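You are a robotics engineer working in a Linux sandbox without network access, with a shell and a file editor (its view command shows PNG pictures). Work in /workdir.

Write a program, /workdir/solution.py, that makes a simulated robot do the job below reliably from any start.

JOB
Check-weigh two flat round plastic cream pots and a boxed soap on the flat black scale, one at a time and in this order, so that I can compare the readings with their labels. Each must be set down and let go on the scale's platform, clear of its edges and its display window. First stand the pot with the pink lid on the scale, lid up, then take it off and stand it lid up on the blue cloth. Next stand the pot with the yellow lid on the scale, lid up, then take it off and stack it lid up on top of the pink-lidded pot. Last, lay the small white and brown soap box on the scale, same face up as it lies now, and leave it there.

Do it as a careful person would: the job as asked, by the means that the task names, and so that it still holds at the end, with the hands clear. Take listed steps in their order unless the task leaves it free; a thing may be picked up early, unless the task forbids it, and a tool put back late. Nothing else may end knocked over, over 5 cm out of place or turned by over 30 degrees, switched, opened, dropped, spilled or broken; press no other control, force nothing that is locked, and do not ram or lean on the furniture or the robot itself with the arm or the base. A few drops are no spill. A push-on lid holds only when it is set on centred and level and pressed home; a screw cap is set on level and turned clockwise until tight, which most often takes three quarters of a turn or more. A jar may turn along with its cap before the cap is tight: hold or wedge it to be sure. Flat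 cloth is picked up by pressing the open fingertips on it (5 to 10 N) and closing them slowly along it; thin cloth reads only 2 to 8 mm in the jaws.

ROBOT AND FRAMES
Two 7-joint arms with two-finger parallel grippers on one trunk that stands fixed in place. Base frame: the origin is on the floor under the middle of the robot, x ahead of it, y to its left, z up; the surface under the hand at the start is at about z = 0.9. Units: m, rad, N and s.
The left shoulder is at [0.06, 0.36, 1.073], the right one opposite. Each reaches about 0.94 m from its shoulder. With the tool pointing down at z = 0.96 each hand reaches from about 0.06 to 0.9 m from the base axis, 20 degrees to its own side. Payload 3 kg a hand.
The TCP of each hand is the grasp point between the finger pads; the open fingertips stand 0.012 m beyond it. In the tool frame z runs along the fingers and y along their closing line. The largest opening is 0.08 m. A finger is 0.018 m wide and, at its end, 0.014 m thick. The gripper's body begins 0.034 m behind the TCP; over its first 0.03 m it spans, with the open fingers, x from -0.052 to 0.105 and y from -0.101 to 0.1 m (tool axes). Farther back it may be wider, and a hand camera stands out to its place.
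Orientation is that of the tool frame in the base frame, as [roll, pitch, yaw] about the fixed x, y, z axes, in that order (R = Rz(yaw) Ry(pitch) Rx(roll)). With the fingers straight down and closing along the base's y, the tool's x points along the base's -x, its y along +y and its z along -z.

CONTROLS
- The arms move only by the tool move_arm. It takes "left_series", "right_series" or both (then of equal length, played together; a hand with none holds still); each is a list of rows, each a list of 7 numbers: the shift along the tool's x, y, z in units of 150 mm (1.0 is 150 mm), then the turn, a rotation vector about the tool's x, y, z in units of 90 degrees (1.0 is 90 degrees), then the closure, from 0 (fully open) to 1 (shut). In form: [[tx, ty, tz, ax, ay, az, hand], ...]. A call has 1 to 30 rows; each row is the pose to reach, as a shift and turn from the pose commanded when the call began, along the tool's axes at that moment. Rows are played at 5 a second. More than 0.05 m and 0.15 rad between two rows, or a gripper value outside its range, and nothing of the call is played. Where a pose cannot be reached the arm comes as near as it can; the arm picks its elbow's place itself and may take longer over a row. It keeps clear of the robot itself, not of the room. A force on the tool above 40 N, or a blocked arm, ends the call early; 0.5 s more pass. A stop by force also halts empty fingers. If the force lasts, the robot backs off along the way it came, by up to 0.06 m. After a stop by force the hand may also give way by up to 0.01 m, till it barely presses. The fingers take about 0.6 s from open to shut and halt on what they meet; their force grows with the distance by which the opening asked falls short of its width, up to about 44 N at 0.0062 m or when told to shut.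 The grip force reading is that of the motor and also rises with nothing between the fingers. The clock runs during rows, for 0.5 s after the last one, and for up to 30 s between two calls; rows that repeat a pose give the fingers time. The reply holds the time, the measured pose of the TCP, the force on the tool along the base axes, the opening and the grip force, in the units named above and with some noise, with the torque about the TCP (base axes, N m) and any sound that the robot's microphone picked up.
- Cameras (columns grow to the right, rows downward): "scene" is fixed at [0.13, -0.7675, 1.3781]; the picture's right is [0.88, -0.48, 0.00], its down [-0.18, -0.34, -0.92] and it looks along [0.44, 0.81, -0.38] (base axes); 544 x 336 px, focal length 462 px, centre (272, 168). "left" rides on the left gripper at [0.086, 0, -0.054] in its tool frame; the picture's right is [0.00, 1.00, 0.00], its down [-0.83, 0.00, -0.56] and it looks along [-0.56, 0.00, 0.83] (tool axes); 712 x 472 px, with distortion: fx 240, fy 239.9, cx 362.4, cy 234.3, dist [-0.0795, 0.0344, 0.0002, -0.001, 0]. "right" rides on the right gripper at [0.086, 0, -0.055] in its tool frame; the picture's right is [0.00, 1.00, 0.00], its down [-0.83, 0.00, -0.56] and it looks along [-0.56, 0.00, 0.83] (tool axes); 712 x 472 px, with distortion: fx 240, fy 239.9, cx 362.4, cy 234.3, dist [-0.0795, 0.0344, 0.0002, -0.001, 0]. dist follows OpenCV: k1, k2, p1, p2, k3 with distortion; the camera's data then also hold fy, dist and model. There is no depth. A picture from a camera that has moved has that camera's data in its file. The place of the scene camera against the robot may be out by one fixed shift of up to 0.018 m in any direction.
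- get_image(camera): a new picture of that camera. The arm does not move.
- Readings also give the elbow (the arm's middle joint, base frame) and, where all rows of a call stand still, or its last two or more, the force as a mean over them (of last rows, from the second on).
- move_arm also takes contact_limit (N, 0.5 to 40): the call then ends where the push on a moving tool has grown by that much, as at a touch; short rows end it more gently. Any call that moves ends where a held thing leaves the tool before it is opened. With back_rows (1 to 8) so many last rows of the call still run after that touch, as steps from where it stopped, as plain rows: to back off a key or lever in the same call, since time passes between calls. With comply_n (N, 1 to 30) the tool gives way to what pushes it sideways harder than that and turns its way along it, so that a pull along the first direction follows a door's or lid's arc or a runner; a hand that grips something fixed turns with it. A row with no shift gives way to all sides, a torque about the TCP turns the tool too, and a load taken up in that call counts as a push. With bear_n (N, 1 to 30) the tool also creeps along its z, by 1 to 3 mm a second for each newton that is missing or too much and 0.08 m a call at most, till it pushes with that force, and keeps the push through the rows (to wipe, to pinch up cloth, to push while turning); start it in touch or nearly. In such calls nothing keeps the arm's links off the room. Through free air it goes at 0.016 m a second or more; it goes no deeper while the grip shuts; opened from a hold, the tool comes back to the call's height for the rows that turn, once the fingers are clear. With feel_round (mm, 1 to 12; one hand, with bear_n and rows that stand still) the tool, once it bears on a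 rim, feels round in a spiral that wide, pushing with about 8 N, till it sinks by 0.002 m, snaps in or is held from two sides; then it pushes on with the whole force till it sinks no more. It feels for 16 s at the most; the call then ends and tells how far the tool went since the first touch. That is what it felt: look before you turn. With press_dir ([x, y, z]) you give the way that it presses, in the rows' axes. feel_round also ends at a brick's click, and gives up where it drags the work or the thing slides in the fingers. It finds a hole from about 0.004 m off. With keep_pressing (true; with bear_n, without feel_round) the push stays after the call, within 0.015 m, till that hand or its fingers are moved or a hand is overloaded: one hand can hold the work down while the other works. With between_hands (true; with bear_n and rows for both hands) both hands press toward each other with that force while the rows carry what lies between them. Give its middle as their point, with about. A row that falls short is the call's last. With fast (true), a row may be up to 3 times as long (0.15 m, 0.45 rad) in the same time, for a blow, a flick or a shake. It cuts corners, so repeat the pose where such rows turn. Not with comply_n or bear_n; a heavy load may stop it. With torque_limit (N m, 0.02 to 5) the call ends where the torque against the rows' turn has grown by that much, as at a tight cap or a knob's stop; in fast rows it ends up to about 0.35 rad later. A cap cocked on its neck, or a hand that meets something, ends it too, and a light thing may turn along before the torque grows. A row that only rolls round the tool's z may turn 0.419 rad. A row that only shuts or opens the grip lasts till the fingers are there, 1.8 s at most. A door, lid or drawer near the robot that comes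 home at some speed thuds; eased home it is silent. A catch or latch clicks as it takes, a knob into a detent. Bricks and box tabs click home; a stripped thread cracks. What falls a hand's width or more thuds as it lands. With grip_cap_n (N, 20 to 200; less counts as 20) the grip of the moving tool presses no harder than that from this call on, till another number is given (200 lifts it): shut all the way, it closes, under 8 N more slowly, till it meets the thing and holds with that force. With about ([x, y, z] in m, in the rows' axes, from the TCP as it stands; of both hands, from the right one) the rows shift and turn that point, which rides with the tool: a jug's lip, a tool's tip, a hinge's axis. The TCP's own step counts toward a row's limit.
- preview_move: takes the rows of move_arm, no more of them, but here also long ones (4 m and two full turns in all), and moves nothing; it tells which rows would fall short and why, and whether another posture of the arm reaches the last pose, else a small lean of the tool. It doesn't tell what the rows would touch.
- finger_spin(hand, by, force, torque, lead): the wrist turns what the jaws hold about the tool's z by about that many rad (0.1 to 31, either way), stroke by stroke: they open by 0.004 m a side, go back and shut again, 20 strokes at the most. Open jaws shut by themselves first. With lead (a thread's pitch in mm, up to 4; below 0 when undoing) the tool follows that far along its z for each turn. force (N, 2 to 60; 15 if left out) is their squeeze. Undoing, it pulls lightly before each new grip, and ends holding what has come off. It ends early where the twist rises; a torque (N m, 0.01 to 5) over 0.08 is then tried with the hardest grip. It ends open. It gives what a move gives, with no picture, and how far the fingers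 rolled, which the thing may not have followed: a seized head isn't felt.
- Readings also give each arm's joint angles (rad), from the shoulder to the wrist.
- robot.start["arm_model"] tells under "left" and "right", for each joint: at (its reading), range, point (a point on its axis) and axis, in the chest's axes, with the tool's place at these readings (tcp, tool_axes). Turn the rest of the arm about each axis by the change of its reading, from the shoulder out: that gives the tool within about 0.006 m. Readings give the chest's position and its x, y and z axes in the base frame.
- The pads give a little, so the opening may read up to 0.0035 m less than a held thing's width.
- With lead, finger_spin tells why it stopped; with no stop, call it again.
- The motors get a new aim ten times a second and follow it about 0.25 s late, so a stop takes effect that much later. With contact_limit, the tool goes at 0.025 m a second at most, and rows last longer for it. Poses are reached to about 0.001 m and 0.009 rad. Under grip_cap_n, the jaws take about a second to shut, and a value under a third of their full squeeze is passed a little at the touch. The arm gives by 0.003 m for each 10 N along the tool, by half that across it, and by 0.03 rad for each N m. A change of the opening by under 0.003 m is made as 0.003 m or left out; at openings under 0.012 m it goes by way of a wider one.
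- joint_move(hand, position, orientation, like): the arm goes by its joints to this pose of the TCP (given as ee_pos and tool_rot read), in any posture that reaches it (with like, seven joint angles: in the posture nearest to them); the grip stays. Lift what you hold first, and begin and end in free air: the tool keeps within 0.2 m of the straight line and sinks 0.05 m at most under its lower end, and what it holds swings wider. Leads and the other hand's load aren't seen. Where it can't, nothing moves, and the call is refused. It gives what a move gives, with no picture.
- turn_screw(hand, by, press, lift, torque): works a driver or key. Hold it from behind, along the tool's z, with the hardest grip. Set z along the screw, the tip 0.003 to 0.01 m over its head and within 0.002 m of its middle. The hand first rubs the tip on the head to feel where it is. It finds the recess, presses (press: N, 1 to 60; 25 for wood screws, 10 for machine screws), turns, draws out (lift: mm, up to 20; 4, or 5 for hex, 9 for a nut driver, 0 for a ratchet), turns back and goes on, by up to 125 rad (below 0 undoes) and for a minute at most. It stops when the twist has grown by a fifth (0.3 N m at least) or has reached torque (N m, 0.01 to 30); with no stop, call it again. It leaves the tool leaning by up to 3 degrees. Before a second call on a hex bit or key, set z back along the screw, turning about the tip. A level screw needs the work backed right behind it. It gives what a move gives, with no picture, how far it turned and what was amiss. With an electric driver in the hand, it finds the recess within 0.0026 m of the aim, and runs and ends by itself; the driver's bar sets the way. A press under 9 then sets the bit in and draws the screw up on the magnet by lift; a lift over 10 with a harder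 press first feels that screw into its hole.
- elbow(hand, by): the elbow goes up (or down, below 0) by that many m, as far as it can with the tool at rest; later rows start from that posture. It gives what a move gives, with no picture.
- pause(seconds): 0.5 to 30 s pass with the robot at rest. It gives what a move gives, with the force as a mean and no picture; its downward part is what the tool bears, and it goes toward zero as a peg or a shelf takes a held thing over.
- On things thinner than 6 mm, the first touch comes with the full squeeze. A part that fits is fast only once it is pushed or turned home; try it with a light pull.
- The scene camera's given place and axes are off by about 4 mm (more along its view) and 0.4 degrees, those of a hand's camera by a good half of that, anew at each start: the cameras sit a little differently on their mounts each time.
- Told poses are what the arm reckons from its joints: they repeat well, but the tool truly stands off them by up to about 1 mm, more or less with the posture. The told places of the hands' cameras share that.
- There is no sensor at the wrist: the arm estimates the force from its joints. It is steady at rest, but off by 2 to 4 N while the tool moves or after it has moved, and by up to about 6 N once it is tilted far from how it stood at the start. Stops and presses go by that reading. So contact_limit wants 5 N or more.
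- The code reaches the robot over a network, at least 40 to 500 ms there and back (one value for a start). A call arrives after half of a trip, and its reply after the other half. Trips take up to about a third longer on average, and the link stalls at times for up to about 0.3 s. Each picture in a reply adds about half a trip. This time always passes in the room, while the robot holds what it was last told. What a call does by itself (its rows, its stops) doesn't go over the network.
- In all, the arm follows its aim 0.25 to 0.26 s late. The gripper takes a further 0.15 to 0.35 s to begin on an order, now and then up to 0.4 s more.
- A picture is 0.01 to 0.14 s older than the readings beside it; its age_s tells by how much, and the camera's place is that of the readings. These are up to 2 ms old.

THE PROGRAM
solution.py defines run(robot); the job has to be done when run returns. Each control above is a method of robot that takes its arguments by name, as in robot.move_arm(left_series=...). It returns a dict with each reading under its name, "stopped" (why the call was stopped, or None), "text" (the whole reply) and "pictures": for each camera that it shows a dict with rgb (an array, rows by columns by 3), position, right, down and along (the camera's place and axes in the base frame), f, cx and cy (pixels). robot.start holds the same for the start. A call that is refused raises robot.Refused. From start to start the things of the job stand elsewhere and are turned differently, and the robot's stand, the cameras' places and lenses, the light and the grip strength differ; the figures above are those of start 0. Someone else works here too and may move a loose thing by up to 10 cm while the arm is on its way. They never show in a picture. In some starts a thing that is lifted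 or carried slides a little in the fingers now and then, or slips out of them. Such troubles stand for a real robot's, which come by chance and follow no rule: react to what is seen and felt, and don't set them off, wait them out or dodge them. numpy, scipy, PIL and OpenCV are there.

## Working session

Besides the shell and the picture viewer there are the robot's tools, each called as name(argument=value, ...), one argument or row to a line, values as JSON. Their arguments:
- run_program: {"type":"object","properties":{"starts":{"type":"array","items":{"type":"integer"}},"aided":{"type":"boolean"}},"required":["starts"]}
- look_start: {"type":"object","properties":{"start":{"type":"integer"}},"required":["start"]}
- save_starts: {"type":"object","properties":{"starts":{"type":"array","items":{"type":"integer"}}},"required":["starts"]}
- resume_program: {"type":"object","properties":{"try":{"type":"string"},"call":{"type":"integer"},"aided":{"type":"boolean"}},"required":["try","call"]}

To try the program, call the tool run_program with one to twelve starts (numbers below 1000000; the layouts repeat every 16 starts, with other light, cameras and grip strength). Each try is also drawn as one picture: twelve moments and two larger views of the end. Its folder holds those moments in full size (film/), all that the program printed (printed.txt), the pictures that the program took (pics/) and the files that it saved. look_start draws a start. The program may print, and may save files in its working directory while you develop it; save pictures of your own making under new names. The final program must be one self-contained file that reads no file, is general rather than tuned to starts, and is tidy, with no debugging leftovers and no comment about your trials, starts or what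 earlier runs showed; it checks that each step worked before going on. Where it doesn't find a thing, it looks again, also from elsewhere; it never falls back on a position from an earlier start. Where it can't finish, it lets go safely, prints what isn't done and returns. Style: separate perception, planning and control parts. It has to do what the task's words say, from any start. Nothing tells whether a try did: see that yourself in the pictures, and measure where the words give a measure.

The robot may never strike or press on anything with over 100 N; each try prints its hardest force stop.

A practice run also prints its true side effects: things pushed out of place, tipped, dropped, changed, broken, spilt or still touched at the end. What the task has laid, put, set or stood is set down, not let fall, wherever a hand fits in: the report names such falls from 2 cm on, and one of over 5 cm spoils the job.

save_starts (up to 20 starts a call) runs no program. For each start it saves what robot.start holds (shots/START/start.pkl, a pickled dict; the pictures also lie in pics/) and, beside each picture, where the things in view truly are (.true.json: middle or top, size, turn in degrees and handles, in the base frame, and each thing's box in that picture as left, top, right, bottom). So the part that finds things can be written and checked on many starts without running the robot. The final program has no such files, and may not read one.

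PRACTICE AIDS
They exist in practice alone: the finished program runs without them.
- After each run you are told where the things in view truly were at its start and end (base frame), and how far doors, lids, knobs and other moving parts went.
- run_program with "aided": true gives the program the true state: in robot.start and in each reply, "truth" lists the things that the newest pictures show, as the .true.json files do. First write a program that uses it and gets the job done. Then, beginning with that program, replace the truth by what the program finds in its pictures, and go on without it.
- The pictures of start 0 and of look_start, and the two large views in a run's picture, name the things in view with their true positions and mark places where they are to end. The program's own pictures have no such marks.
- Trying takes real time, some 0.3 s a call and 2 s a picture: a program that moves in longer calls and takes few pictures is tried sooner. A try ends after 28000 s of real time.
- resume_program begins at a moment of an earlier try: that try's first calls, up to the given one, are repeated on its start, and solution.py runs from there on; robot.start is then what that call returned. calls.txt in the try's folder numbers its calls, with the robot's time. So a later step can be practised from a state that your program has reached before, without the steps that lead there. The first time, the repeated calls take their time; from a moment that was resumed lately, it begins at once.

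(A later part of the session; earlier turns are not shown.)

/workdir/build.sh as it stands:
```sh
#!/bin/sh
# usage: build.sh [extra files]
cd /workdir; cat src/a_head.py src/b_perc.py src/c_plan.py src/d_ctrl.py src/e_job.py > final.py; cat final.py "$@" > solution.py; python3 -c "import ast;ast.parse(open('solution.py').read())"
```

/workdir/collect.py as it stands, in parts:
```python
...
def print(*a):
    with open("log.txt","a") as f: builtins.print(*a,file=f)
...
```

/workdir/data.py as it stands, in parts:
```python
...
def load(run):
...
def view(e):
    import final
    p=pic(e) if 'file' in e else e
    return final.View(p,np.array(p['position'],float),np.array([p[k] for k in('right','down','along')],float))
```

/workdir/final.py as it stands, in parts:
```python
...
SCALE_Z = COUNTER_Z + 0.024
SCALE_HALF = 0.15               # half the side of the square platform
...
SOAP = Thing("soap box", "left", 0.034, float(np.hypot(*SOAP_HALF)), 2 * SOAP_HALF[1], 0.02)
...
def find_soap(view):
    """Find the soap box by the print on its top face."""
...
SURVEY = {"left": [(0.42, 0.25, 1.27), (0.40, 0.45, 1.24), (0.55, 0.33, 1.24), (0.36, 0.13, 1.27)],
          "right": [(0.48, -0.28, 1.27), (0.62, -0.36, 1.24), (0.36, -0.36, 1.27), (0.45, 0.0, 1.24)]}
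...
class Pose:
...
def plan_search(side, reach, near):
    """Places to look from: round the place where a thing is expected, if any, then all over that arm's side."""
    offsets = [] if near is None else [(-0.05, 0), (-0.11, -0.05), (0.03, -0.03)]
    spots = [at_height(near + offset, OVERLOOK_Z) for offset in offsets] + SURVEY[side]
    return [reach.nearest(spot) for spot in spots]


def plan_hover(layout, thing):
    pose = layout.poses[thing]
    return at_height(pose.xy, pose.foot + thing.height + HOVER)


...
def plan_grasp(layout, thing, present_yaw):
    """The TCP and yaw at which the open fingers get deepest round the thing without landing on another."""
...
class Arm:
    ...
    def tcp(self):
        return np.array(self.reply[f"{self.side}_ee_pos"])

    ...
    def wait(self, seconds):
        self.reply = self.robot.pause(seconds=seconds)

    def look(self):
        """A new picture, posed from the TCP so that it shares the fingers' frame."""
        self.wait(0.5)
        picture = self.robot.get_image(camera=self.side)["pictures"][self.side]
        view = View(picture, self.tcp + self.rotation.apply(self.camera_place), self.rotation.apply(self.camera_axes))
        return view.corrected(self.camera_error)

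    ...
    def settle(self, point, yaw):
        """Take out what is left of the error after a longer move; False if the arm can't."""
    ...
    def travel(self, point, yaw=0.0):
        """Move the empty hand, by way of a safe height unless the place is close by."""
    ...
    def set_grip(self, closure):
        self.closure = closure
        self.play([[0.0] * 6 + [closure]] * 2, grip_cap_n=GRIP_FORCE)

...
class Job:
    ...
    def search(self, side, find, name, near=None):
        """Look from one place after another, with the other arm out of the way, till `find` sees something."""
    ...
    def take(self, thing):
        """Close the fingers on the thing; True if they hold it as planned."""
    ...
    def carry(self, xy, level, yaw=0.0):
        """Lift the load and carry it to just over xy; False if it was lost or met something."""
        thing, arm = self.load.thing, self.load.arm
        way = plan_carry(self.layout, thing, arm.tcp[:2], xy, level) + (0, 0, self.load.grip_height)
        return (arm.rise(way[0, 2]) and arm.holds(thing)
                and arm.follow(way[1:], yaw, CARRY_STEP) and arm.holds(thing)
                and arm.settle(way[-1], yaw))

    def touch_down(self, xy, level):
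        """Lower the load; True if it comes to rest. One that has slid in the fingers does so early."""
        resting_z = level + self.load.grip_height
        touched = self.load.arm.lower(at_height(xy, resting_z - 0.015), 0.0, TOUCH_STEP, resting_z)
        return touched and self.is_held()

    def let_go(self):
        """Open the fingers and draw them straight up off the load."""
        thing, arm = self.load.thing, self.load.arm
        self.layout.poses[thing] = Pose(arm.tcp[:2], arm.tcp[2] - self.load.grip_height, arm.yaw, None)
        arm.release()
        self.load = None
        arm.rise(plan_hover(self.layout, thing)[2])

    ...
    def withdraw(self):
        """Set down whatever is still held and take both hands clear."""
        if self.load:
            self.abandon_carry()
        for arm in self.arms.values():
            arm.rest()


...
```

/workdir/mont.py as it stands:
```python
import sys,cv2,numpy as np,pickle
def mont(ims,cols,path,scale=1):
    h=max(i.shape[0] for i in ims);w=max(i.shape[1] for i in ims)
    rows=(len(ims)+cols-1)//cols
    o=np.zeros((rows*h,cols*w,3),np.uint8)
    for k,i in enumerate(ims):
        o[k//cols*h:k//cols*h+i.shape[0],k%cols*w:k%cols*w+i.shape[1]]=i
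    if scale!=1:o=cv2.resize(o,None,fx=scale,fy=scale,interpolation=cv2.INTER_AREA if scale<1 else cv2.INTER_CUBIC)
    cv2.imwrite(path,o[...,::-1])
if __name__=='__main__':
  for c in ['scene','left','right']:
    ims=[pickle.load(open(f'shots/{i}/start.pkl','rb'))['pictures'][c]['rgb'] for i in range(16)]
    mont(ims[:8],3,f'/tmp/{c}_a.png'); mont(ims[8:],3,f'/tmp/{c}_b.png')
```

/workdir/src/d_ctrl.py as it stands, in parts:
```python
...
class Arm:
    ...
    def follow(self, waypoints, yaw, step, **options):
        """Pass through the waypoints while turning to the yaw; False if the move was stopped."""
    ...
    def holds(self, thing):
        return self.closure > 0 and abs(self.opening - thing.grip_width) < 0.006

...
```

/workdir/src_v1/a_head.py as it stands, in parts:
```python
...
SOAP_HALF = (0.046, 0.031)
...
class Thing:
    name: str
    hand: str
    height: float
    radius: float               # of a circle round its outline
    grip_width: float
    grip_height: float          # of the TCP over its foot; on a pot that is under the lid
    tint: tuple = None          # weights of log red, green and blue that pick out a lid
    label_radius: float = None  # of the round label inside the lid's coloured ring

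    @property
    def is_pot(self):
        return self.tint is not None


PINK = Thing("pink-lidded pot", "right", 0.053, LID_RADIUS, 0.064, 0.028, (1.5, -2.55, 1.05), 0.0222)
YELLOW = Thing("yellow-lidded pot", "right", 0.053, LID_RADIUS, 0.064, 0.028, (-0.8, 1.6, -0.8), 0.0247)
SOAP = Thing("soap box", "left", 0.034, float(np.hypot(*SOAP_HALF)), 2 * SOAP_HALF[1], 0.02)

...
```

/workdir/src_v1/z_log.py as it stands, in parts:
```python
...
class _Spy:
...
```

```bash
cd /workdir; grep -n '##' runs/009_start2/log.txt | cut -c1-80; awk '/## drop 0.004 0.8/{f=1} f' runs/009_start2/log.txt | cut -c1-170; echo; awk '/## drop 0.004 0 /{f=1} /## drop 0.012/{f=0} f' runs/009_start2/log.txt | cut -c1-150 | head -20; ls runs/009_start2/pics/*.png | tail -6
```

```text
22:## drop 0.004 0 w 0.0 [0.538, 0.283, 0.929] yaw 0.0 tilt 26
60:##    -> [0.508, 0.102, 0.941] yaw 0.0 tilt 0
71:## drop 0.012 0 w 0.0 [0.54, 0.29, 0.928] yaw 0.0 tilt 23
95:##    -> [0.515, 0.105, 0.941] yaw 3.0 tilt 0
108:## drop 0.022 0 w 0.0 [0.539, 0.287, 0.917] yaw 1.0 tilt 0
131:##    -> [0.529, 0.105, 0.941] yaw 0.0 tilt 0
143:## drop 0.035 0 w 0.0 [0.539, 0.289, 0.917] yaw 0.0 tilt 0
166:##    -> [0.53, 0.105, 0.941] yaw 0.0 tilt 0
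177:## drop 0.045 0 w 0.0 [0.538, 0.298, 0.917] yaw 0.0 tilt 0
200:##    -> [0.529, 0.103, 0.941] yaw 0.0 tilt 0
213:## drop 0.004 0.8 w 0.0 [0.529, 0.285, 0.935] yaw 45.0 tilt 12
231:## FAILED the left arm was stopped on its way: stopped in row 13 (left hand)
## drop 0.004 0.8 w 0.0 [0.529, 0.285, 0.935] yaw 45.0 tilt 12
368.8 left n=3  [0.5406, 0.2576, 0.9958] yaw=0.795 F=[1.0, -0.4, -3.5] w=0.0  
370.8 left n=2  [0.5408, 0.2574, 0.9969] yaw=0.795 F=[0.4, -1.2, -2.7] w=0.08  
372.7 left n=6  [0.5409, 0.2579, 1.0638] yaw=0.794 F=[0.2, -0.8, -2.0] w=0.08  
374.9 left n=7  [0.4908, 0.2573, 1.1991] yaw=-0.001 F=[2.0, -1.4, -1.1] w=0.08  
look left
   seen soap box [0.6422 0.0132] foot=1.0173 (size 1.0173) yaw=323.5 None score=0.79
379.6 left n=8  [0.6428, 0.0132, 1.1061] yaw=-0.637 F=[0.2, -2.0, -1.1] w=0.08  
look left
382.8 left n=2  [0.6171, 0.013, 1.1772] yaw=-0.634 F=[-0.4, -0.8, -2.4] w=0.08  
look left
386.2 left n=2  [0.6419, -0.0125, 1.1366] yaw=-0.644 F=[-0.1, -0.7, -0.5] w=0.08  
look left
390.3 left n=6  [0.5921, 0.0134, 1.1997] yaw=0.009 F=[0.8, -0.7, -2.8] w=0.08  
look left
   seen soap box [0.538 0.357] foot=0.8431 (size 0.8431) yaw=35.6 None score=0.97
396.1 left n=13  [0.5405, 0.3565, 0.9456] yaw=0.599 F=[0.3, -1.0, 0.2] w=0.08 stopped in row 13 (left hand): the force on the tool passed its limit at 40 N (the readings 
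look left
## FAILED the left arm was stopped on its way: stopped in row 13 (left hand): the force on the tool passed its limit at 40 N (the readings are from after the stop); the c
399.5 left n=10  [0.3989, 0.5195, 1.1997] yaw=0.002 F=[0.0, -1.7, -0.5] w=0.08  

## drop 0.004 0 w 0.0 [0.538, 0.283, 0.929] yaw 0.0 tilt 26
40.5 left n=3  [0.537, 0.2596, 0.9956] yaw=-0.000 F=[-0.7, 1.6, -1.6] w=0.0  
42.3 left n=2  [0.537, 0.2597, 0.9957] yaw=0.000 F=[0.8, -0.4, -0.7] w=0.0798  
44.2 left n=6  [0.5367, 0.2598, 1.065] yaw=0.000 F=[0.9, -1.4, -1.8] w=0.0798  
45.8 left n=4  [0.4862, 0.2592, 1.1995] yaw=-0.000 F=[-0.3, -1.4, -0.4] w=0.0798  
look left
   seen soap box [0.6403 0.0141] foot=1.0164 (size 1.0164) yaw=323.6 None score=0.79
51.1 left n=8  [0.6389, 0.0149, 1.1061] yaw=-0.639 F=[1.2, -2.8, 0.0] w=0.0798  
look left
54.9 left n=2  [0.6161, 0.0129, 1.1742] yaw=-0.639 F=[0.3, 0.0, -0.6] w=0.0798  
look left
58.3 left n=2  [0.6405, -0.0108, 1.1353] yaw=-0.629 F=[-0.7, 0.1, -0.7] w=0.0798  
look left
62.3 left n=6  [0.5902, 0.0148, 1.1999] yaw=-0.001 F=[1.7, -1.4, -1.8] w=0.0798  
look left
65.7 left n=2  [0.5306, -0.0356, 1.2009] yaw=0.000 F=[0.4, -0.7, 0.3] w=0.0798  
look left
69.5 left n=4  [0.6579, -0.0082, 1.2014] yaw=-0.002 F=[0.6, -0.6, 0.4] w=0.0798  
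look left
75.2 left n=9  [0.4194, 0.2484, 1.2702] yaw=-0.002 F=[-0.5, -1.8, -0.6] w=0.0798  
runs/009_start2/pics/260_left.png
runs/009_start2/pics/263_left.png
runs/009_start2/pics/266_left.png
runs/009_start2/pics/270_left.png
runs/009_start2/pics/273_left.png
runs/009_start2/pics/275_left.png
```

```bash
cd /workdir; ls runs/009_start2/pics/*.png | tail -9; python3 - <<'E'
import cv2,glob,numpy as np,data
from mont import mont
fs=sorted(glob.glob('runs/009_start2/pics/*.png'))
log=data.load('runs/009_start2')
for e in log[-8:]: print(e['file'],e['tcp'])
import final
e=log[-6]; v=data.view(e); s=final.find_soap(v); print(e['file'],s.top,s.score)
im=cv2.imread(e['file'])
p=e['pic']; loc=(s.top-v.origin)@v.axes.T; x,y=loc[:2]/loc[2]; r2=x*x+y*y; g=1+p['dist'][0]*r2+p['dist'][1]*r2*r2
cv2.circle(im,(int(p['cx']+p['f']*x*g),int(p['cy']+p['f']*y*g)),25,(0,0,255),1)
cv2.imwrite('pics/t1.png',np.hstack([im,cv2.imread(log[-2]['file'])]))
E
```

```text
runs/009_start2/pics/239_left.png
runs/009_start2/pics/243_left.png
runs/009_start2/pics/253_left.png
runs/009_start2/pics/260_left.png
runs/009_start2/pics/263_left.png
runs/009_start2/pics/266_left.png
runs/009_start2/pics/270_left.png
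runs/009_start2/pics/273_left.png
runs/009_start2/pics/275_left.png
runs/009_start2/pics/243_left.png [0.5307, 0.1003, 1.0136]
runs/009_start2/pics/253_left.png [0.5425, 0.2573, 0.9717]
runs/009_start2/pics/260_left.png [0.4907, 0.2571, 1.1993]
runs/009_start2/pics/263_left.png [0.6424, 0.0142, 1.1059]
runs/009_start2/pics/266_left.png [0.6175, 0.0131, 1.1768]
runs/009_start2/pics/270_left.png [0.6419, -0.0125, 1.1362]
runs/009_start2/pics/273_left.png [0.5921, 0.0133, 1.1998]
runs/009_start2/pics/275_left.png [0.5405, 0.3565, 0.9456]
runs/009_start2/pics/260_left.png [0.64258446 0.01245615 1.05073078] 0.7897510252922273
```

View /workdir/pics/t1.png

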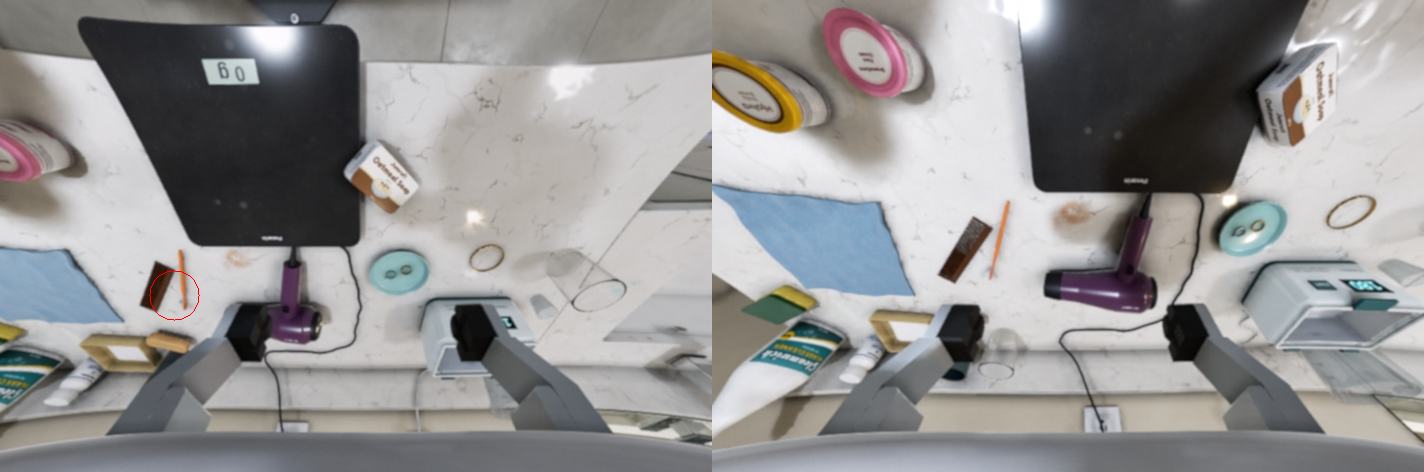

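```bash
cd /workdir; cat > src/t_soapdata.py <<'E'

def _t(robot):
    for t in robot.get_image(camera='left').get('truth',[]):
        if t['name']=='soap box': return t
def run(robot):
    robot=_Spy(robot)
    job=Job(robot); arm=job.arms['left']
    job.layout.scale=job.search("left",find_scale,"scale")
    job.layout.cloth=job.search("right",find_cloth,"cloth")
    def truly(thing):
        t=_t(robot); c=np.array(t['centre'])
        job.layout.poses[SOAP]=Pose(c[:2],c[2]-0.017,np.radians(t['yaw']),None); return t
    def line_up(thing):
        truly(thing); g,y=plan_grasp(job.layout,SOAP,arm.yaw); h=plan_hover(job.layout,SOAP)
        arm.travel(h,y); arm.settle(h,y); arm.look(); return g,y
    job.line_up=line_up
    arm.travel(SURVEY['left'][0])
    rng=np.random.default_rng(int(robot.start['pictures']['left']['f']*1000))
    for dy,yaw in [(0.004,0),(0.004,0.8),(0.015,0.5),(0.025,-0.8),(0.035,0.8),(0.012,0.25),(0.004,-1.5),(0.015,-1.5),(0.03,-1.5),(0.036,-1.2)]:
        try:
            for _ in range(3):
                if job.take(SOAP): break
            job.carry(job.layout.scale.middle+(0.02,0),SCALE_Z); job.touch_down(job.layout.scale.middle+(0.02,0),SCALE_Z); job.let_go()
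            job.take(SOAP)
            job.carry(job.layout.scale.middle+(rng.uniform(-0.02,0.08),SCALE_HALF+dy+rng.uniform(0,0.004)),SCALE_Z,yaw+rng.uniform(-0.15,0.15))
            arm.set_grip(0.0); arm.wait(1.0)
            xy=arm.tcp[:2]; job.let_go()
            for spot in plan_search('left',arm.reach,xy)[:4]:
                arm.travel(spot); arm.look()
            t=_t(robot); print(dy,yaw,t['centre'],t['yaw'],t['tilt'])
        except Unfinished as e:
            print('FAILED',e); break
    job.withdraw()
E
./build.sh src/z_log.py src/t_soapdata.py
```

```text
(no output)
```

run_program(
  starts=[2,9],
  aided=true,
)

```text
start 2: the program crashed; ended at 118 s after 73 calls; force stops 0; side effects: guest soap tipped; picture: runs/010_start2/film.png
truly, at the start (base frame, m): face cream jar middle [0.49, -0.2, 0.925], turned -90.0 degrees; bathroom scale pan top [0.525, 0.105, 0.924], turned -90.0 degrees; blue cleaning cloth middle [0.785, -0.44, 0.903], its own corners [[0.677, -0.308, 0.909], [0.652, -0.54, 0.903], [0.887, -0.562, 0.905], [0.91, -0.335, 0.904]], 100% lying open; small cream jar middle [0.53, -0.34, 0.925], turned -90.0 degrees; soap box middle [0.454, 0.358, 0.917], turned 0.0 degrees; lid middle [0.53, -0.34, 0.948], turned -90.0 degrees; lid middle [0.49, -0.2, 0.948], turned -90.0 degrees; bathroom scale middle [0.507, 0.105, 0.912], turned -90.0 degrees; dryer switch middle [0.783, 0.11, 0.957], slid to -0.0 (shut 0.0, open 0.012); comb middle [0.79, -0.195, 0.902], turned -38.0 degrees; orange toothbrush middle [0.766, -0.126, 0.904], turned 65.0 degrees; hair dryer middle [0.776, 0.065, 0.931], turned -90.0 degrees; sapphire ring middle [0.738, 0.313, 0.906], turned -50.0 degrees
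truly, at the end (base frame, m): face cream jar middle [0.49, -0.2, 0.925], turned -90.0 degrees; bathroom scale pan top [0.525, 0.105, 0.924], turned -90.0 degrees; blue cleaning cloth middle [0.785, -0.44, 0.903], its own corners [[0.677, -0.308, 0.909], [0.652, -0.54, 0.903], [0.887, -0.562, 0.905], [0.91, -0.335, 0.904]], 100% lying open; small cream jar middle [0.53, -0.34, 0.925], turned -90.0 degrees; soap box middle [0.582, 0.305, 0.931], turned -5.0 degrees; gold band ring middle [0.725, 0.344, 0.906], turned -50.0 degrees; ring dish middle [0.73, 0.33, 0.909], turned -90.0 degrees; sapphire ring middle [0.738, 0.313, 0.906], turned -50.0 degrees; bathroom scale middle [0.507, 0.105, 0.912], turned -90.0 degrees; gold bangle middle [0.7, 0.5, 0.902], turned -50.0 degrees; top dressing drawer middle [0.609, 0.424, 0.768], slid to 0.0 (shut 0.0, open 0.42); cleaner start key middle [0.809, 0.458, 0.97], slid to -0.0 (shut 0.0, open 0.002); dryer switch middle [0.783, 0.11, 0.957], slid to -0.0 (shut 0.0, open 0.012); lid middle [0.53, -0.34, 0.948], turned -90.0 degrees; lid middle [0.49, -0.2, 0.948], turned -90.0 degrees; hair dryer middle [0.776, 0.065, 0.931], turned -90.0 degrees
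truly, parts that move: dryer switch slides from 0 (shut) to 12 (open) mm: -0 at the start, -0 to -0 on the way, -0 at the end; top dressing drawer slides from 0 (shut) to 420 (open) mm: 0 at the start, 0 to 0 on the way, 0 at the end; cleaner start key slides from 0 (shut) to 2 (open) mm: -0 at the start, -0 to -0 on the way, -0 at the end; second dressing drawer slides from 0 (shut) to 420 (open) mm: 0 at the start, 0 to 0 on the way, 0 at the end; cleaner lid turns from 0 (shut) to 100 (open) degrees: -0 at the start, -0 to -0 on the way, -0 at the end
0.004 0 [0.582, 0.304, 0.931] -5.0 90
Traceback (most recent call last):
  File "solution.py", line 997, in run
    job.carry(job.layout.scale.middle+(0.02,0),SCALE_Z); job.touch_down(job.layout.scale.middle+(0.02,0),SCALE_Z); job.let_go()
    ~~~~~~~~~^^^^^^^^^^^^^^^^^^^^^^^^^^^^^^^^^^^^^^^^^^
  File "solution.py", line 829, in carry
    thing, arm = self.load.thing, self.load.arm
                 ^^^^^^^^^^^^^^^
AttributeError: 'NoneType' object has no attribute 'thing'

start 9: the program crashed; ended at 95 s after 72 calls; force stops 0; side effects: none; picture: runs/010_start9/film.png
truly, at the start (base frame, m): face cream jar middle [0.49, -0.1, 0.925], turned -90.0 degrees; bathroom scale pan top [0.525, 0.205, 0.924], turned -90.0 degrees; blue cleaning cloth middle [0.785, -0.34, 0.903], its own corners [[0.677, -0.208, 0.909], [0.652, -0.44, 0.903], [0.887, -0.462, 0.905], [0.91, -0.235, 0.904]], 100% lying open; small cream jar middle [0.53, -0.24, 0.925], turned -90.0 degrees; soap box middle [0.474, 0.445, 0.917], turned 45.0 degrees; bathroom scale middle [0.507, 0.205, 0.912], turned -90.0 degrees; lid middle [0.53, -0.24, 0.948], turned -90.0 degrees; dryer switch middle [0.783, 0.21,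 0.957], slid to -0.0 (shut 0.0, open 0.012); hair dryer middle [0.776, 0.165, 0.931], turned -90.0 degrees; lid middle [0.49, -0.1, 0.948], turned -90.0 degrees; sapphire ring middle [0.738, 0.413, 0.906], turned -50.0 degrees; ring dish middle [0.73, 0.43, 0.909], turned -90.0 degrees; gold band ring middle [0.725, 0.444, 0.906], turned -50.0 degrees; orange toothbrush middle [0.766, -0.026, 0.904], turned 65.0 degrees; comb middle [0.79, -0.095, 0.902], turned -38.0 degrees; dryer cord middle [0.944, 0.239, 0.929]
truly, at the end (base frame, m): face cream jar middle [0.49, -0.1, 0.925], turned -90.0 degrees; bathroom scale pan top [0.525, 0.205, 0.924], turned -90.0 degrees; blue cleaning cloth middle [0.785, -0.34, 0.903], its own corners [[0.677, -0.208, 0.909], [0.652, -0.44, 0.903], [0.887, -0.462, 0.905], [0.91, -0.235, 0.904]], 100% lying open; small cream jar middle [0.53, -0.24, 0.925], turned -90.0 degrees; soap box middle [0.587, 0.375, 0.931], turned 0.0 degrees; ring dish middle [0.73, 0.43, 0.909], turned -90.0 degrees; gold band ring middle [0.725, 0.444, 0.906], turned -50.0 degrees; sapphire ring middle [0.738, 0.413, 0.906], turned -50.0 degrees; bathroom scale middle [0.507, 0.205, 0.912], turned -90.0 degrees; dryer switch middle [0.783, 0.21, 0.957], slid to -0.0 (shut 0.0, open 0.012); gold bangle middle [0.7, 0.6, 0.902], turned -50.0 degrees; top dressing drawer middle [0.609, 0.524, 0.768], slid to 0.0 (shut 0.0, open 0.42); cleaner start key middle [0.809, 0.558, 0.97], slid to -0.0 (shut 0.0, open 0.002); hair dryer middle [0.776, 0.165, 0.931], turned -90.0 degrees; lid middle [0.53, -0.24, 0.948], turned -90.0 degrees; cleaner lid middle [0.877, 0.6, 1.01], turned to -0.0 degrees (shut 0.0, open 100.0)
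truly, parts that move: dryer switch slides from 0 (shut) to 12 (open) mm: -0 at the start, -0 to -0 on the way, -0 at the end; top dressing drawer slides from 0 (shut) to 420 (open) mm: 0 at the start, 0 to 0 on the way, 0 at the end; cleaner start key slides from 0 (shut) to 2 (open) mm: -0 at the start, -0 to -0 on the way, -0 at the end; cleaner lid turns from 0 (shut) to 100 (open) degrees: -0 at the start, -0 to -0 on the way, -0 at the end
0.004 0 [0.587, 0.378, 0.93] 0.0 30
Traceback (most recent call last):
  File "solution.py", line 997, in run
    job.carry(job.layout.scale.middle+(0.02,0),SCALE_Z); job.touch_down(job.layout.scale.middle+(0.02,0),SCALE_Z); job.let_go()
    ~~~~~~~~~^^^^^^^^^^^^^^^^^^^^^^^^^^^^^^^^^^^^^^^^^^
  File "solution.py", line 829, in carry
    thing, arm = self.load.thing, self.load.arm
                 ^^^^^^^^^^^^^^^
AttributeError: 'NoneType' object has no attribute 'thing'
```

```bash
cd /workdir; tail -32 runs/010_start9/log.txt | cut -c1-150; python3 - <<'E'
import cv2,glob,numpy as np,data
log=data.load('runs/010_start9')
ims=[cv2.imread(log[i]['file']) for i in (-11,-5,-3,-1)]
print([log[i]['T'].get('soap box') for i in (-11,-5,-3,-1)])
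cv2.imwrite('pics/t1.png',cv2.resize(np.vstack([np.hstack(ims[:2]),np.hstack(ims[2:])]),None,fx=0.75,fy=0.75))
E
```

```text
49.9 left n=6  [0.5828, 0.3652, 1.0353] yaw=-0.149 F=[-0.4, -1.0, -1.4] w=0.08  
51.4 left n=5  [0.5331, 0.3652, 1.1989] yaw=0.006 F=[0.3, -1.7, -1.2] w=0.08  
look left
53.5 left n=2  [0.4729, 0.3151, 1.2001] yaw=-0.005 F=[-0.1, 0.4, 0.1] w=0.08  
look left
56.2 left n=4  [0.6123, 0.3345, 1.2] yaw=0.002 F=[-1.3, -0.1, 0.5] w=0.08  
look left
59.1 left n=6  [0.4198, 0.2502, 1.2702] yaw=0.004 F=[-1.1, 1.2, -0.4] w=0.08  
look left
look left
look left
63.2 left n=10  [0.586, 0.3791, 1.0023] yaw=0.004 F=[-2.2, 0.3, -1.1] w=0.08  
63.9 left n=1  [0.5872, 0.3787, 1.0018] yaw=0.002 F=[-2.5, -0.4, 0.7] w=0.08  
look left
68.8 left n=16 touch [0.5871, 0.3776, 0.938] yaw=0.002 F=[-1.5, -1.7, 1.8] w=0.08  
70.4 left n=2  [0.5873, 0.3772, 0.9378] yaw=0.002 F=[-1.1, -1.2, 0.5] w=0.0692  
71.6 left n=2  [0.5873, 0.3773, 0.9378] yaw=0.002 F=[-0.9, -1.6, 0.4] w=0.08  
73.3 left n=6  [0.5869, 0.3773, 1.0023] yaw=0.002 F=[-1.8, 0.2, -2.4] w=0.08  
look left
74.2 left n=1  [0.5876, 0.377, 1.003] yaw=-0.007 F=[-0.2, 1.0, -0.9] w=0.08  
look left
79.3 left n=17 touch [0.587, 0.3772, 0.9376] yaw=0.004 F=[-1.7, -0.2, 1.0] w=0.08  
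81.0 left n=2  [0.587, 0.3774, 0.9376] yaw=0.004 F=[-2.0, 0.1, 0.8] w=0.0692  
82.3 left n=2  [0.587, 0.3774, 0.9375] yaw=0.004 F=[-2.2, 0.2, 0.8] w=0.08  
84.1 left n=6  [0.5866, 0.3771, 1.0031] yaw=0.004 F=[-0.4, -0.1, -0.9] w=0.08  
look left
84.9 left n=1  [0.5867, 0.3757, 1.0031] yaw=-0.002 F=[-2.3, 0.2, -0.4] w=0.08  
look left
90.1 left n=17 touch [0.5875, 0.376, 0.9377] yaw=-0.002 F=[-0.5, -0.4, 0.9] w=0.08  
91.7 left n=2  [0.587, 0.3765, 0.9374] yaw=-0.002 F=[0.7, 0.7, 0.8] w=0.0688  
93.0 left n=2  [0.5871, 0.3767, 0.9386] yaw=-0.002 F=[-0.5, -0.5, -0.2] w=0.0798  
94.8 left n=6  [0.587, 0.3765, 1.0024] yaw=-0.002 F=[-0.6, -0.1, -1.9] w=0.0798  
[{'name': 'soap box', 'centre': [0.587, 0.378, 0.93], 'size': [0.092, 0.062, 0.034], 'yaw': 0.0, 'tilt': 30, 'foot_top_z': [0.9, 0.96]}, {'name': 'soap box', 'centre': [0.587, 0.378, 0.93], 'size': [0.092, 0.062, 0.034], 'yaw': 0.0, 'tilt': 30, 'foot_top_z': [0.9, 0.96]}, {'name': 'soap box', 'centre': [0.587, 0.377, 0.931], 'size': [0.092, 0.062, 0.034], 'yaw': 0.0, 'tilt': 32, 'foot_top_z': [0.9, 0.961]}, {'name': 'soap box', 'centre': [0.587, 0.376, 0.931], 'size': [0.092, 0.062, 0.034], 'yaw': 0.0, 'tilt': 32, 'foot_top_z': [0.9, 0.962]}]
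```

View /workdir/pics/t1.png

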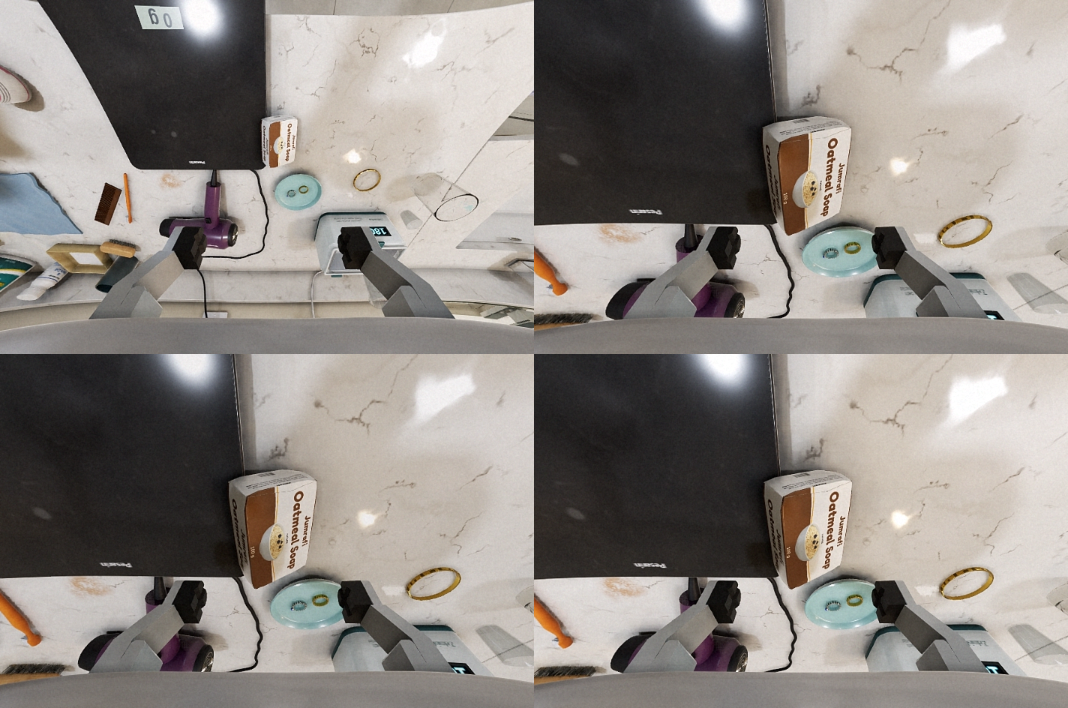

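```bash
cd /workdir; python3 - <<'E'
p='src/a_head.py';s=open(p).read()
s=s.replace('''    grip_width: float
''','''    openings: tuple             # least and greatest of the jaws round it
''')
s=s.replace('LID_RADIUS, 0.064, 0.028,','LID_RADIUS, (0.058, 0.069), 0.028,')
s=s.replace('float(np.hypot(*SOAP_HALF)), 2 * SOAP_HALF[1], 0.02)','float(np.hypot(*SOAP_HALF)), (0.056, 0.073), 0.02)')
open(p,'w').write(s)
p='src/d_ctrl.py';s=open(p).read()
s=s.replace('abs(self.opening - thing.grip_width) < 0.006','thing.openings[0] < self.opening < thing.openings[1]')
open(p,'w').write(s)
p='src/t_soapdata.py';s=open(p).read()
s=s.replace("arm.set_grip(0.0); arm.wait(1.0)","arm.follow([arm.tcp-(0,0,0.016)],arm.yaw,0.01); arm.set_grip(0.0); arm.wait(1.0)")
s=s.replace("job.let_go()\n            job.take(SOAP)","job.let_go(); print('  set',_t(robot))\n            job.take(SOAP)")
s=s.replace("print('  set',_t(robot))","t=_t(robot); print('  set',t['centre'],t['tilt'])")
open(p,'w').write(s)
E
./build.sh src/z_log.py src/t_soapdata.py
```

```text
(no output)
```

run_program(
  starts=[2,9],
  aided=true,
)

```text
start 2: the program ran to its end; ended at 638 s after 423 calls; force stops 1, the hardest at 40 N; side effects: none; picture: runs/011_start2/film.png
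truly, at the start (base frame, m): face cream jar middle [0.49, -0.2, 0.925], turned -90.0 degrees; bathroom scale pan top [0.525, 0.105, 0.924], turned -90.0 degrees; blue cleaning cloth middle [0.785, -0.44, 0.903], its own corners [[0.677, -0.308, 0.909], [0.652, -0.54, 0.903], [0.887, -0.562, 0.905], [0.91, -0.335, 0.904]], 100% lying open; small cream jar middle [0.53, -0.34, 0.925], turned -90.0 degrees; soap box middle [0.454, 0.358, 0.917], turned 0.0 degrees; lid middle [0.53, -0.34, 0.948], turned -90.0 degrees; lid middle [0.49, -0.2, 0.948], turned -90.0 degrees; bathroom scale middle [0.507, 0.105, 0.912], turned -90.0 degrees; dryer switch middle [0.783, 0.11, 0.957], slid to -0.0 (shut 0.0, open 0.012); comb middle [0.79, -0.195, 0.902], turned -38.0 degrees; orange toothbrush middle [0.766, -0.126, 0.904], turned 65.0 degrees; hair dryer middle [0.776, 0.065, 0.931], turned -90.0 degrees; sapphire ring middle [0.738, 0.313, 0.906], turned -50.0 degrees
truly, at the end (base frame, m): face cream jar middle [0.49, -0.2, 0.925], turned -90.0 degrees; bathroom scale pan top [0.525, 0.105, 0.924], turned -90.0 degrees; blue cleaning cloth middle [0.785, -0.44, 0.903], its own corners [[0.677, -0.308, 0.909], [0.652, -0.54, 0.903], [0.887, -0.562, 0.905], [0.91, -0.335, 0.904]], 100% lying open; small cream jar middle [0.53, -0.34, 0.925], turned -90.0 degrees; soap box middle [0.545, 0.294, 0.93], turned -77.0 degrees; lid middle [0.53, -0.34, 0.948], turned -90.0 degrees; lid middle [0.49, -0.2, 0.948], turned -90.0 degrees; gold bangle middle [0.7, 0.5, 0.902], turned -50.0 degrees; tumbler middle [0.71, 0.66, 0.946], turned -90.0 degrees
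truly, parts that move: dryer switch slides from 0 (shut) to 12 (open) mm: -0 at the start, -0 to -0 on the way, -0 at the end; top dressing drawer slides from 0 (shut) to 420 (open) mm: 0 at the start, 0 to 0 on the way, 0 at the end; cleaner start key slides from 0 (shut) to 2 (open) mm: -0 at the start, -0 to -0 on the way, -0 at the end; second dressing drawer slides from 0 (shut) to 420 (open) mm: 0 at the start, 0 to 0 on the way, 0 at the end; cleaner lid turns from 0 (shut) to 100 (open) degrees: -0 at the start, -0 to -0 on the way, -0 at the end
  set [0.526, 0.107, 0.941] 0
0.004 0 [0.584, 0.28, 0.93] 0.0 29
  set [0.526, 0.1, 0.941] 0
0.004 0.8 [0.585, 0.27, 0.936] 40.0 22
  set [0.525, 0.106, 0.941] 0
0.015 0.5 [0.552, 0.277, 0.933] 12.0 25
  set [0.526, 0.103, 0.941] 0
0.025 -0.8 [0.583, 0.286, 0.932] -53.0 17
  set [0.527, 0.106, 0.941] 0
0.035 0.8 [0.529, 0.295, 0.931] 37.0 15
  set [0.526, 0.105, 0.941] 0
0.012 0.25 [0.502, 0.277, 0.933] 19.0 23
  set [0.525, 0.106, 0.941] 0
0.004 -1.5 [0.537, 0.27, 0.935] -90.0 26
  set [0.525, 0.106, 0.941] 0
0.015 -1.5 [0.525, 0.278, 0.933] -86.0 21
  set [0.526, 0.107, 0.941] 0
0.03 -1.5 [0.577, 0.288, 0.931] -80.0 17
  set [0.525, 0.106, 0.941] 0
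0.036 -1.2 [0.545, 0.294, 0.93] -77.0 16

start 9: the program ran to its end; ended at 548 s after 423 calls; force stops 0; side effects: none; picture: runs/011_start9/film.png
truly, at the start (base frame, m): face cream jar middle [0.49, -0.1, 0.925], turned -90.0 degrees; bathroom scale pan top [0.525, 0.205, 0.924], turned -90.0 degrees; blue cleaning cloth middle [0.785, -0.34, 0.903], its own corners [[0.677, -0.208, 0.909], [0.652, -0.44, 0.903], [0.887, -0.462, 0.905], [0.91, -0.235, 0.904]], 100% lying open; small cream jar middle [0.53, -0.24, 0.925], turned -90.0 degrees; soap box middle [0.474, 0.445, 0.917], turned 45.0 degrees; bathroom scale middle [0.507, 0.205, 0.912], turned -90.0 degrees; lid middle [0.53, -0.24, 0.948], turned -90.0 degrees; dryer switch middle [0.783, 0.21, 0.957], slid to -0.0 (shut 0.0, open 0.012); hair dryer middle [0.776, 0.165, 0.931], turned -90.0 degrees; lid middle [0.49, -0.1, 0.948], turned -90.0 degrees; sapphire ring middle [0.738, 0.413, 0.906], turned -50.0 degrees; ring dish middle [0.73, 0.43, 0.909], turned -90.0 degrees; gold band ring middle [0.725, 0.444, 0.906], turned -50.0 degrees; orange toothbrush middle [0.766, -0.026, 0.904], turned 65.0 degrees; comb middle [0.79, -0.095, 0.902], turned -38.0 degrees; dryer cord middle [0.944, 0.239, 0.929]
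truly, at the end (base frame, m): face cream jar middle [0.49, -0.1, 0.925], turned -90.0 degrees; bathroom scale pan top [0.525, 0.205, 0.924], turned -90.0 degrees; blue cleaning cloth middle [0.785, -0.34, 0.903], its own corners [[0.677, -0.208, 0.909], [0.652, -0.44, 0.903], [0.887, -0.462, 0.905], [0.91, -0.235, 0.904]], 100% lying open; small cream jar middle [0.53, -0.24, 0.925], turned -90.0 degrees; soap box middle [0.549, 0.395, 0.93], turned -76.0 degrees; lid middle [0.53, -0.24, 0.948], turned -90.0 degrees; lid middle [0.49, -0.1, 0.948], turned -90.0 degrees; gold bangle middle [0.7, 0.6, 0.902], turned -50.0 degrees; bathroom scale middle [0.507, 0.205, 0.912], turned -90.0 degrees; gold band ring middle [0.725, 0.444, 0.906], turned -50.0 degrees
truly, parts that move: dryer switch slides from 0 (shut) to 12 (open) mm: -0 at the start, -0 to -0 on the way, -0 at the end; top dressing drawer slides from 0 (shut) to 420 (open) mm: 0 at the start, 0 to 0 on the way, 0 at the end; cleaner start key slides from 0 (shut) to 2 (open) mm: -0 at the start, -0 to -0 on the way, -0 at the end; cleaner lid turns from 0 (shut) to 100 (open) degrees: -0 at the start, -0 to -0 on the way, -0 at the end
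  set [0.529, 0.207, 0.941] 0
0.004 0 [0.588, 0.38, 0.93] 0.0 28
  set [0.529, 0.202, 0.941] 0
0.004 0.8 [0.588, 0.369, 0.936] 41.0 23
  set [0.529, 0.206, 0.941] 0
0.015 0.5 [0.558, 0.377, 0.934] 28.0 21
  set [0.529, 0.204, 0.941] 0
0.025 -0.8 [0.587, 0.388, 0.932] -52.0 16
  set [0.527, 0.205, 0.941] 0
0.035 0.8 [0.533, 0.396, 0.93] 37.0 15
  set [0.529, 0.205, 0.941] 0
0.012 0.25 [0.504, 0.377, 0.933] 20.0 22
  set [0.529, 0.204, 0.941] 0
0.004 -1.5 [0.54, 0.37, 0.935] -90.0 26
  set [0.532, 0.206, 0.941] 0
0.015 -1.5 [0.529, 0.379, 0.933] -87.0 21
  set [0.527, 0.206, 0.941] 0
0.03 -1.5 [0.579, 0.393, 0.931] -80.0 16
  set [0.528, 0.206, 0.941] 0
0.036 -1.2 [0.549, 0.395, 0.93] -76.0 16
```

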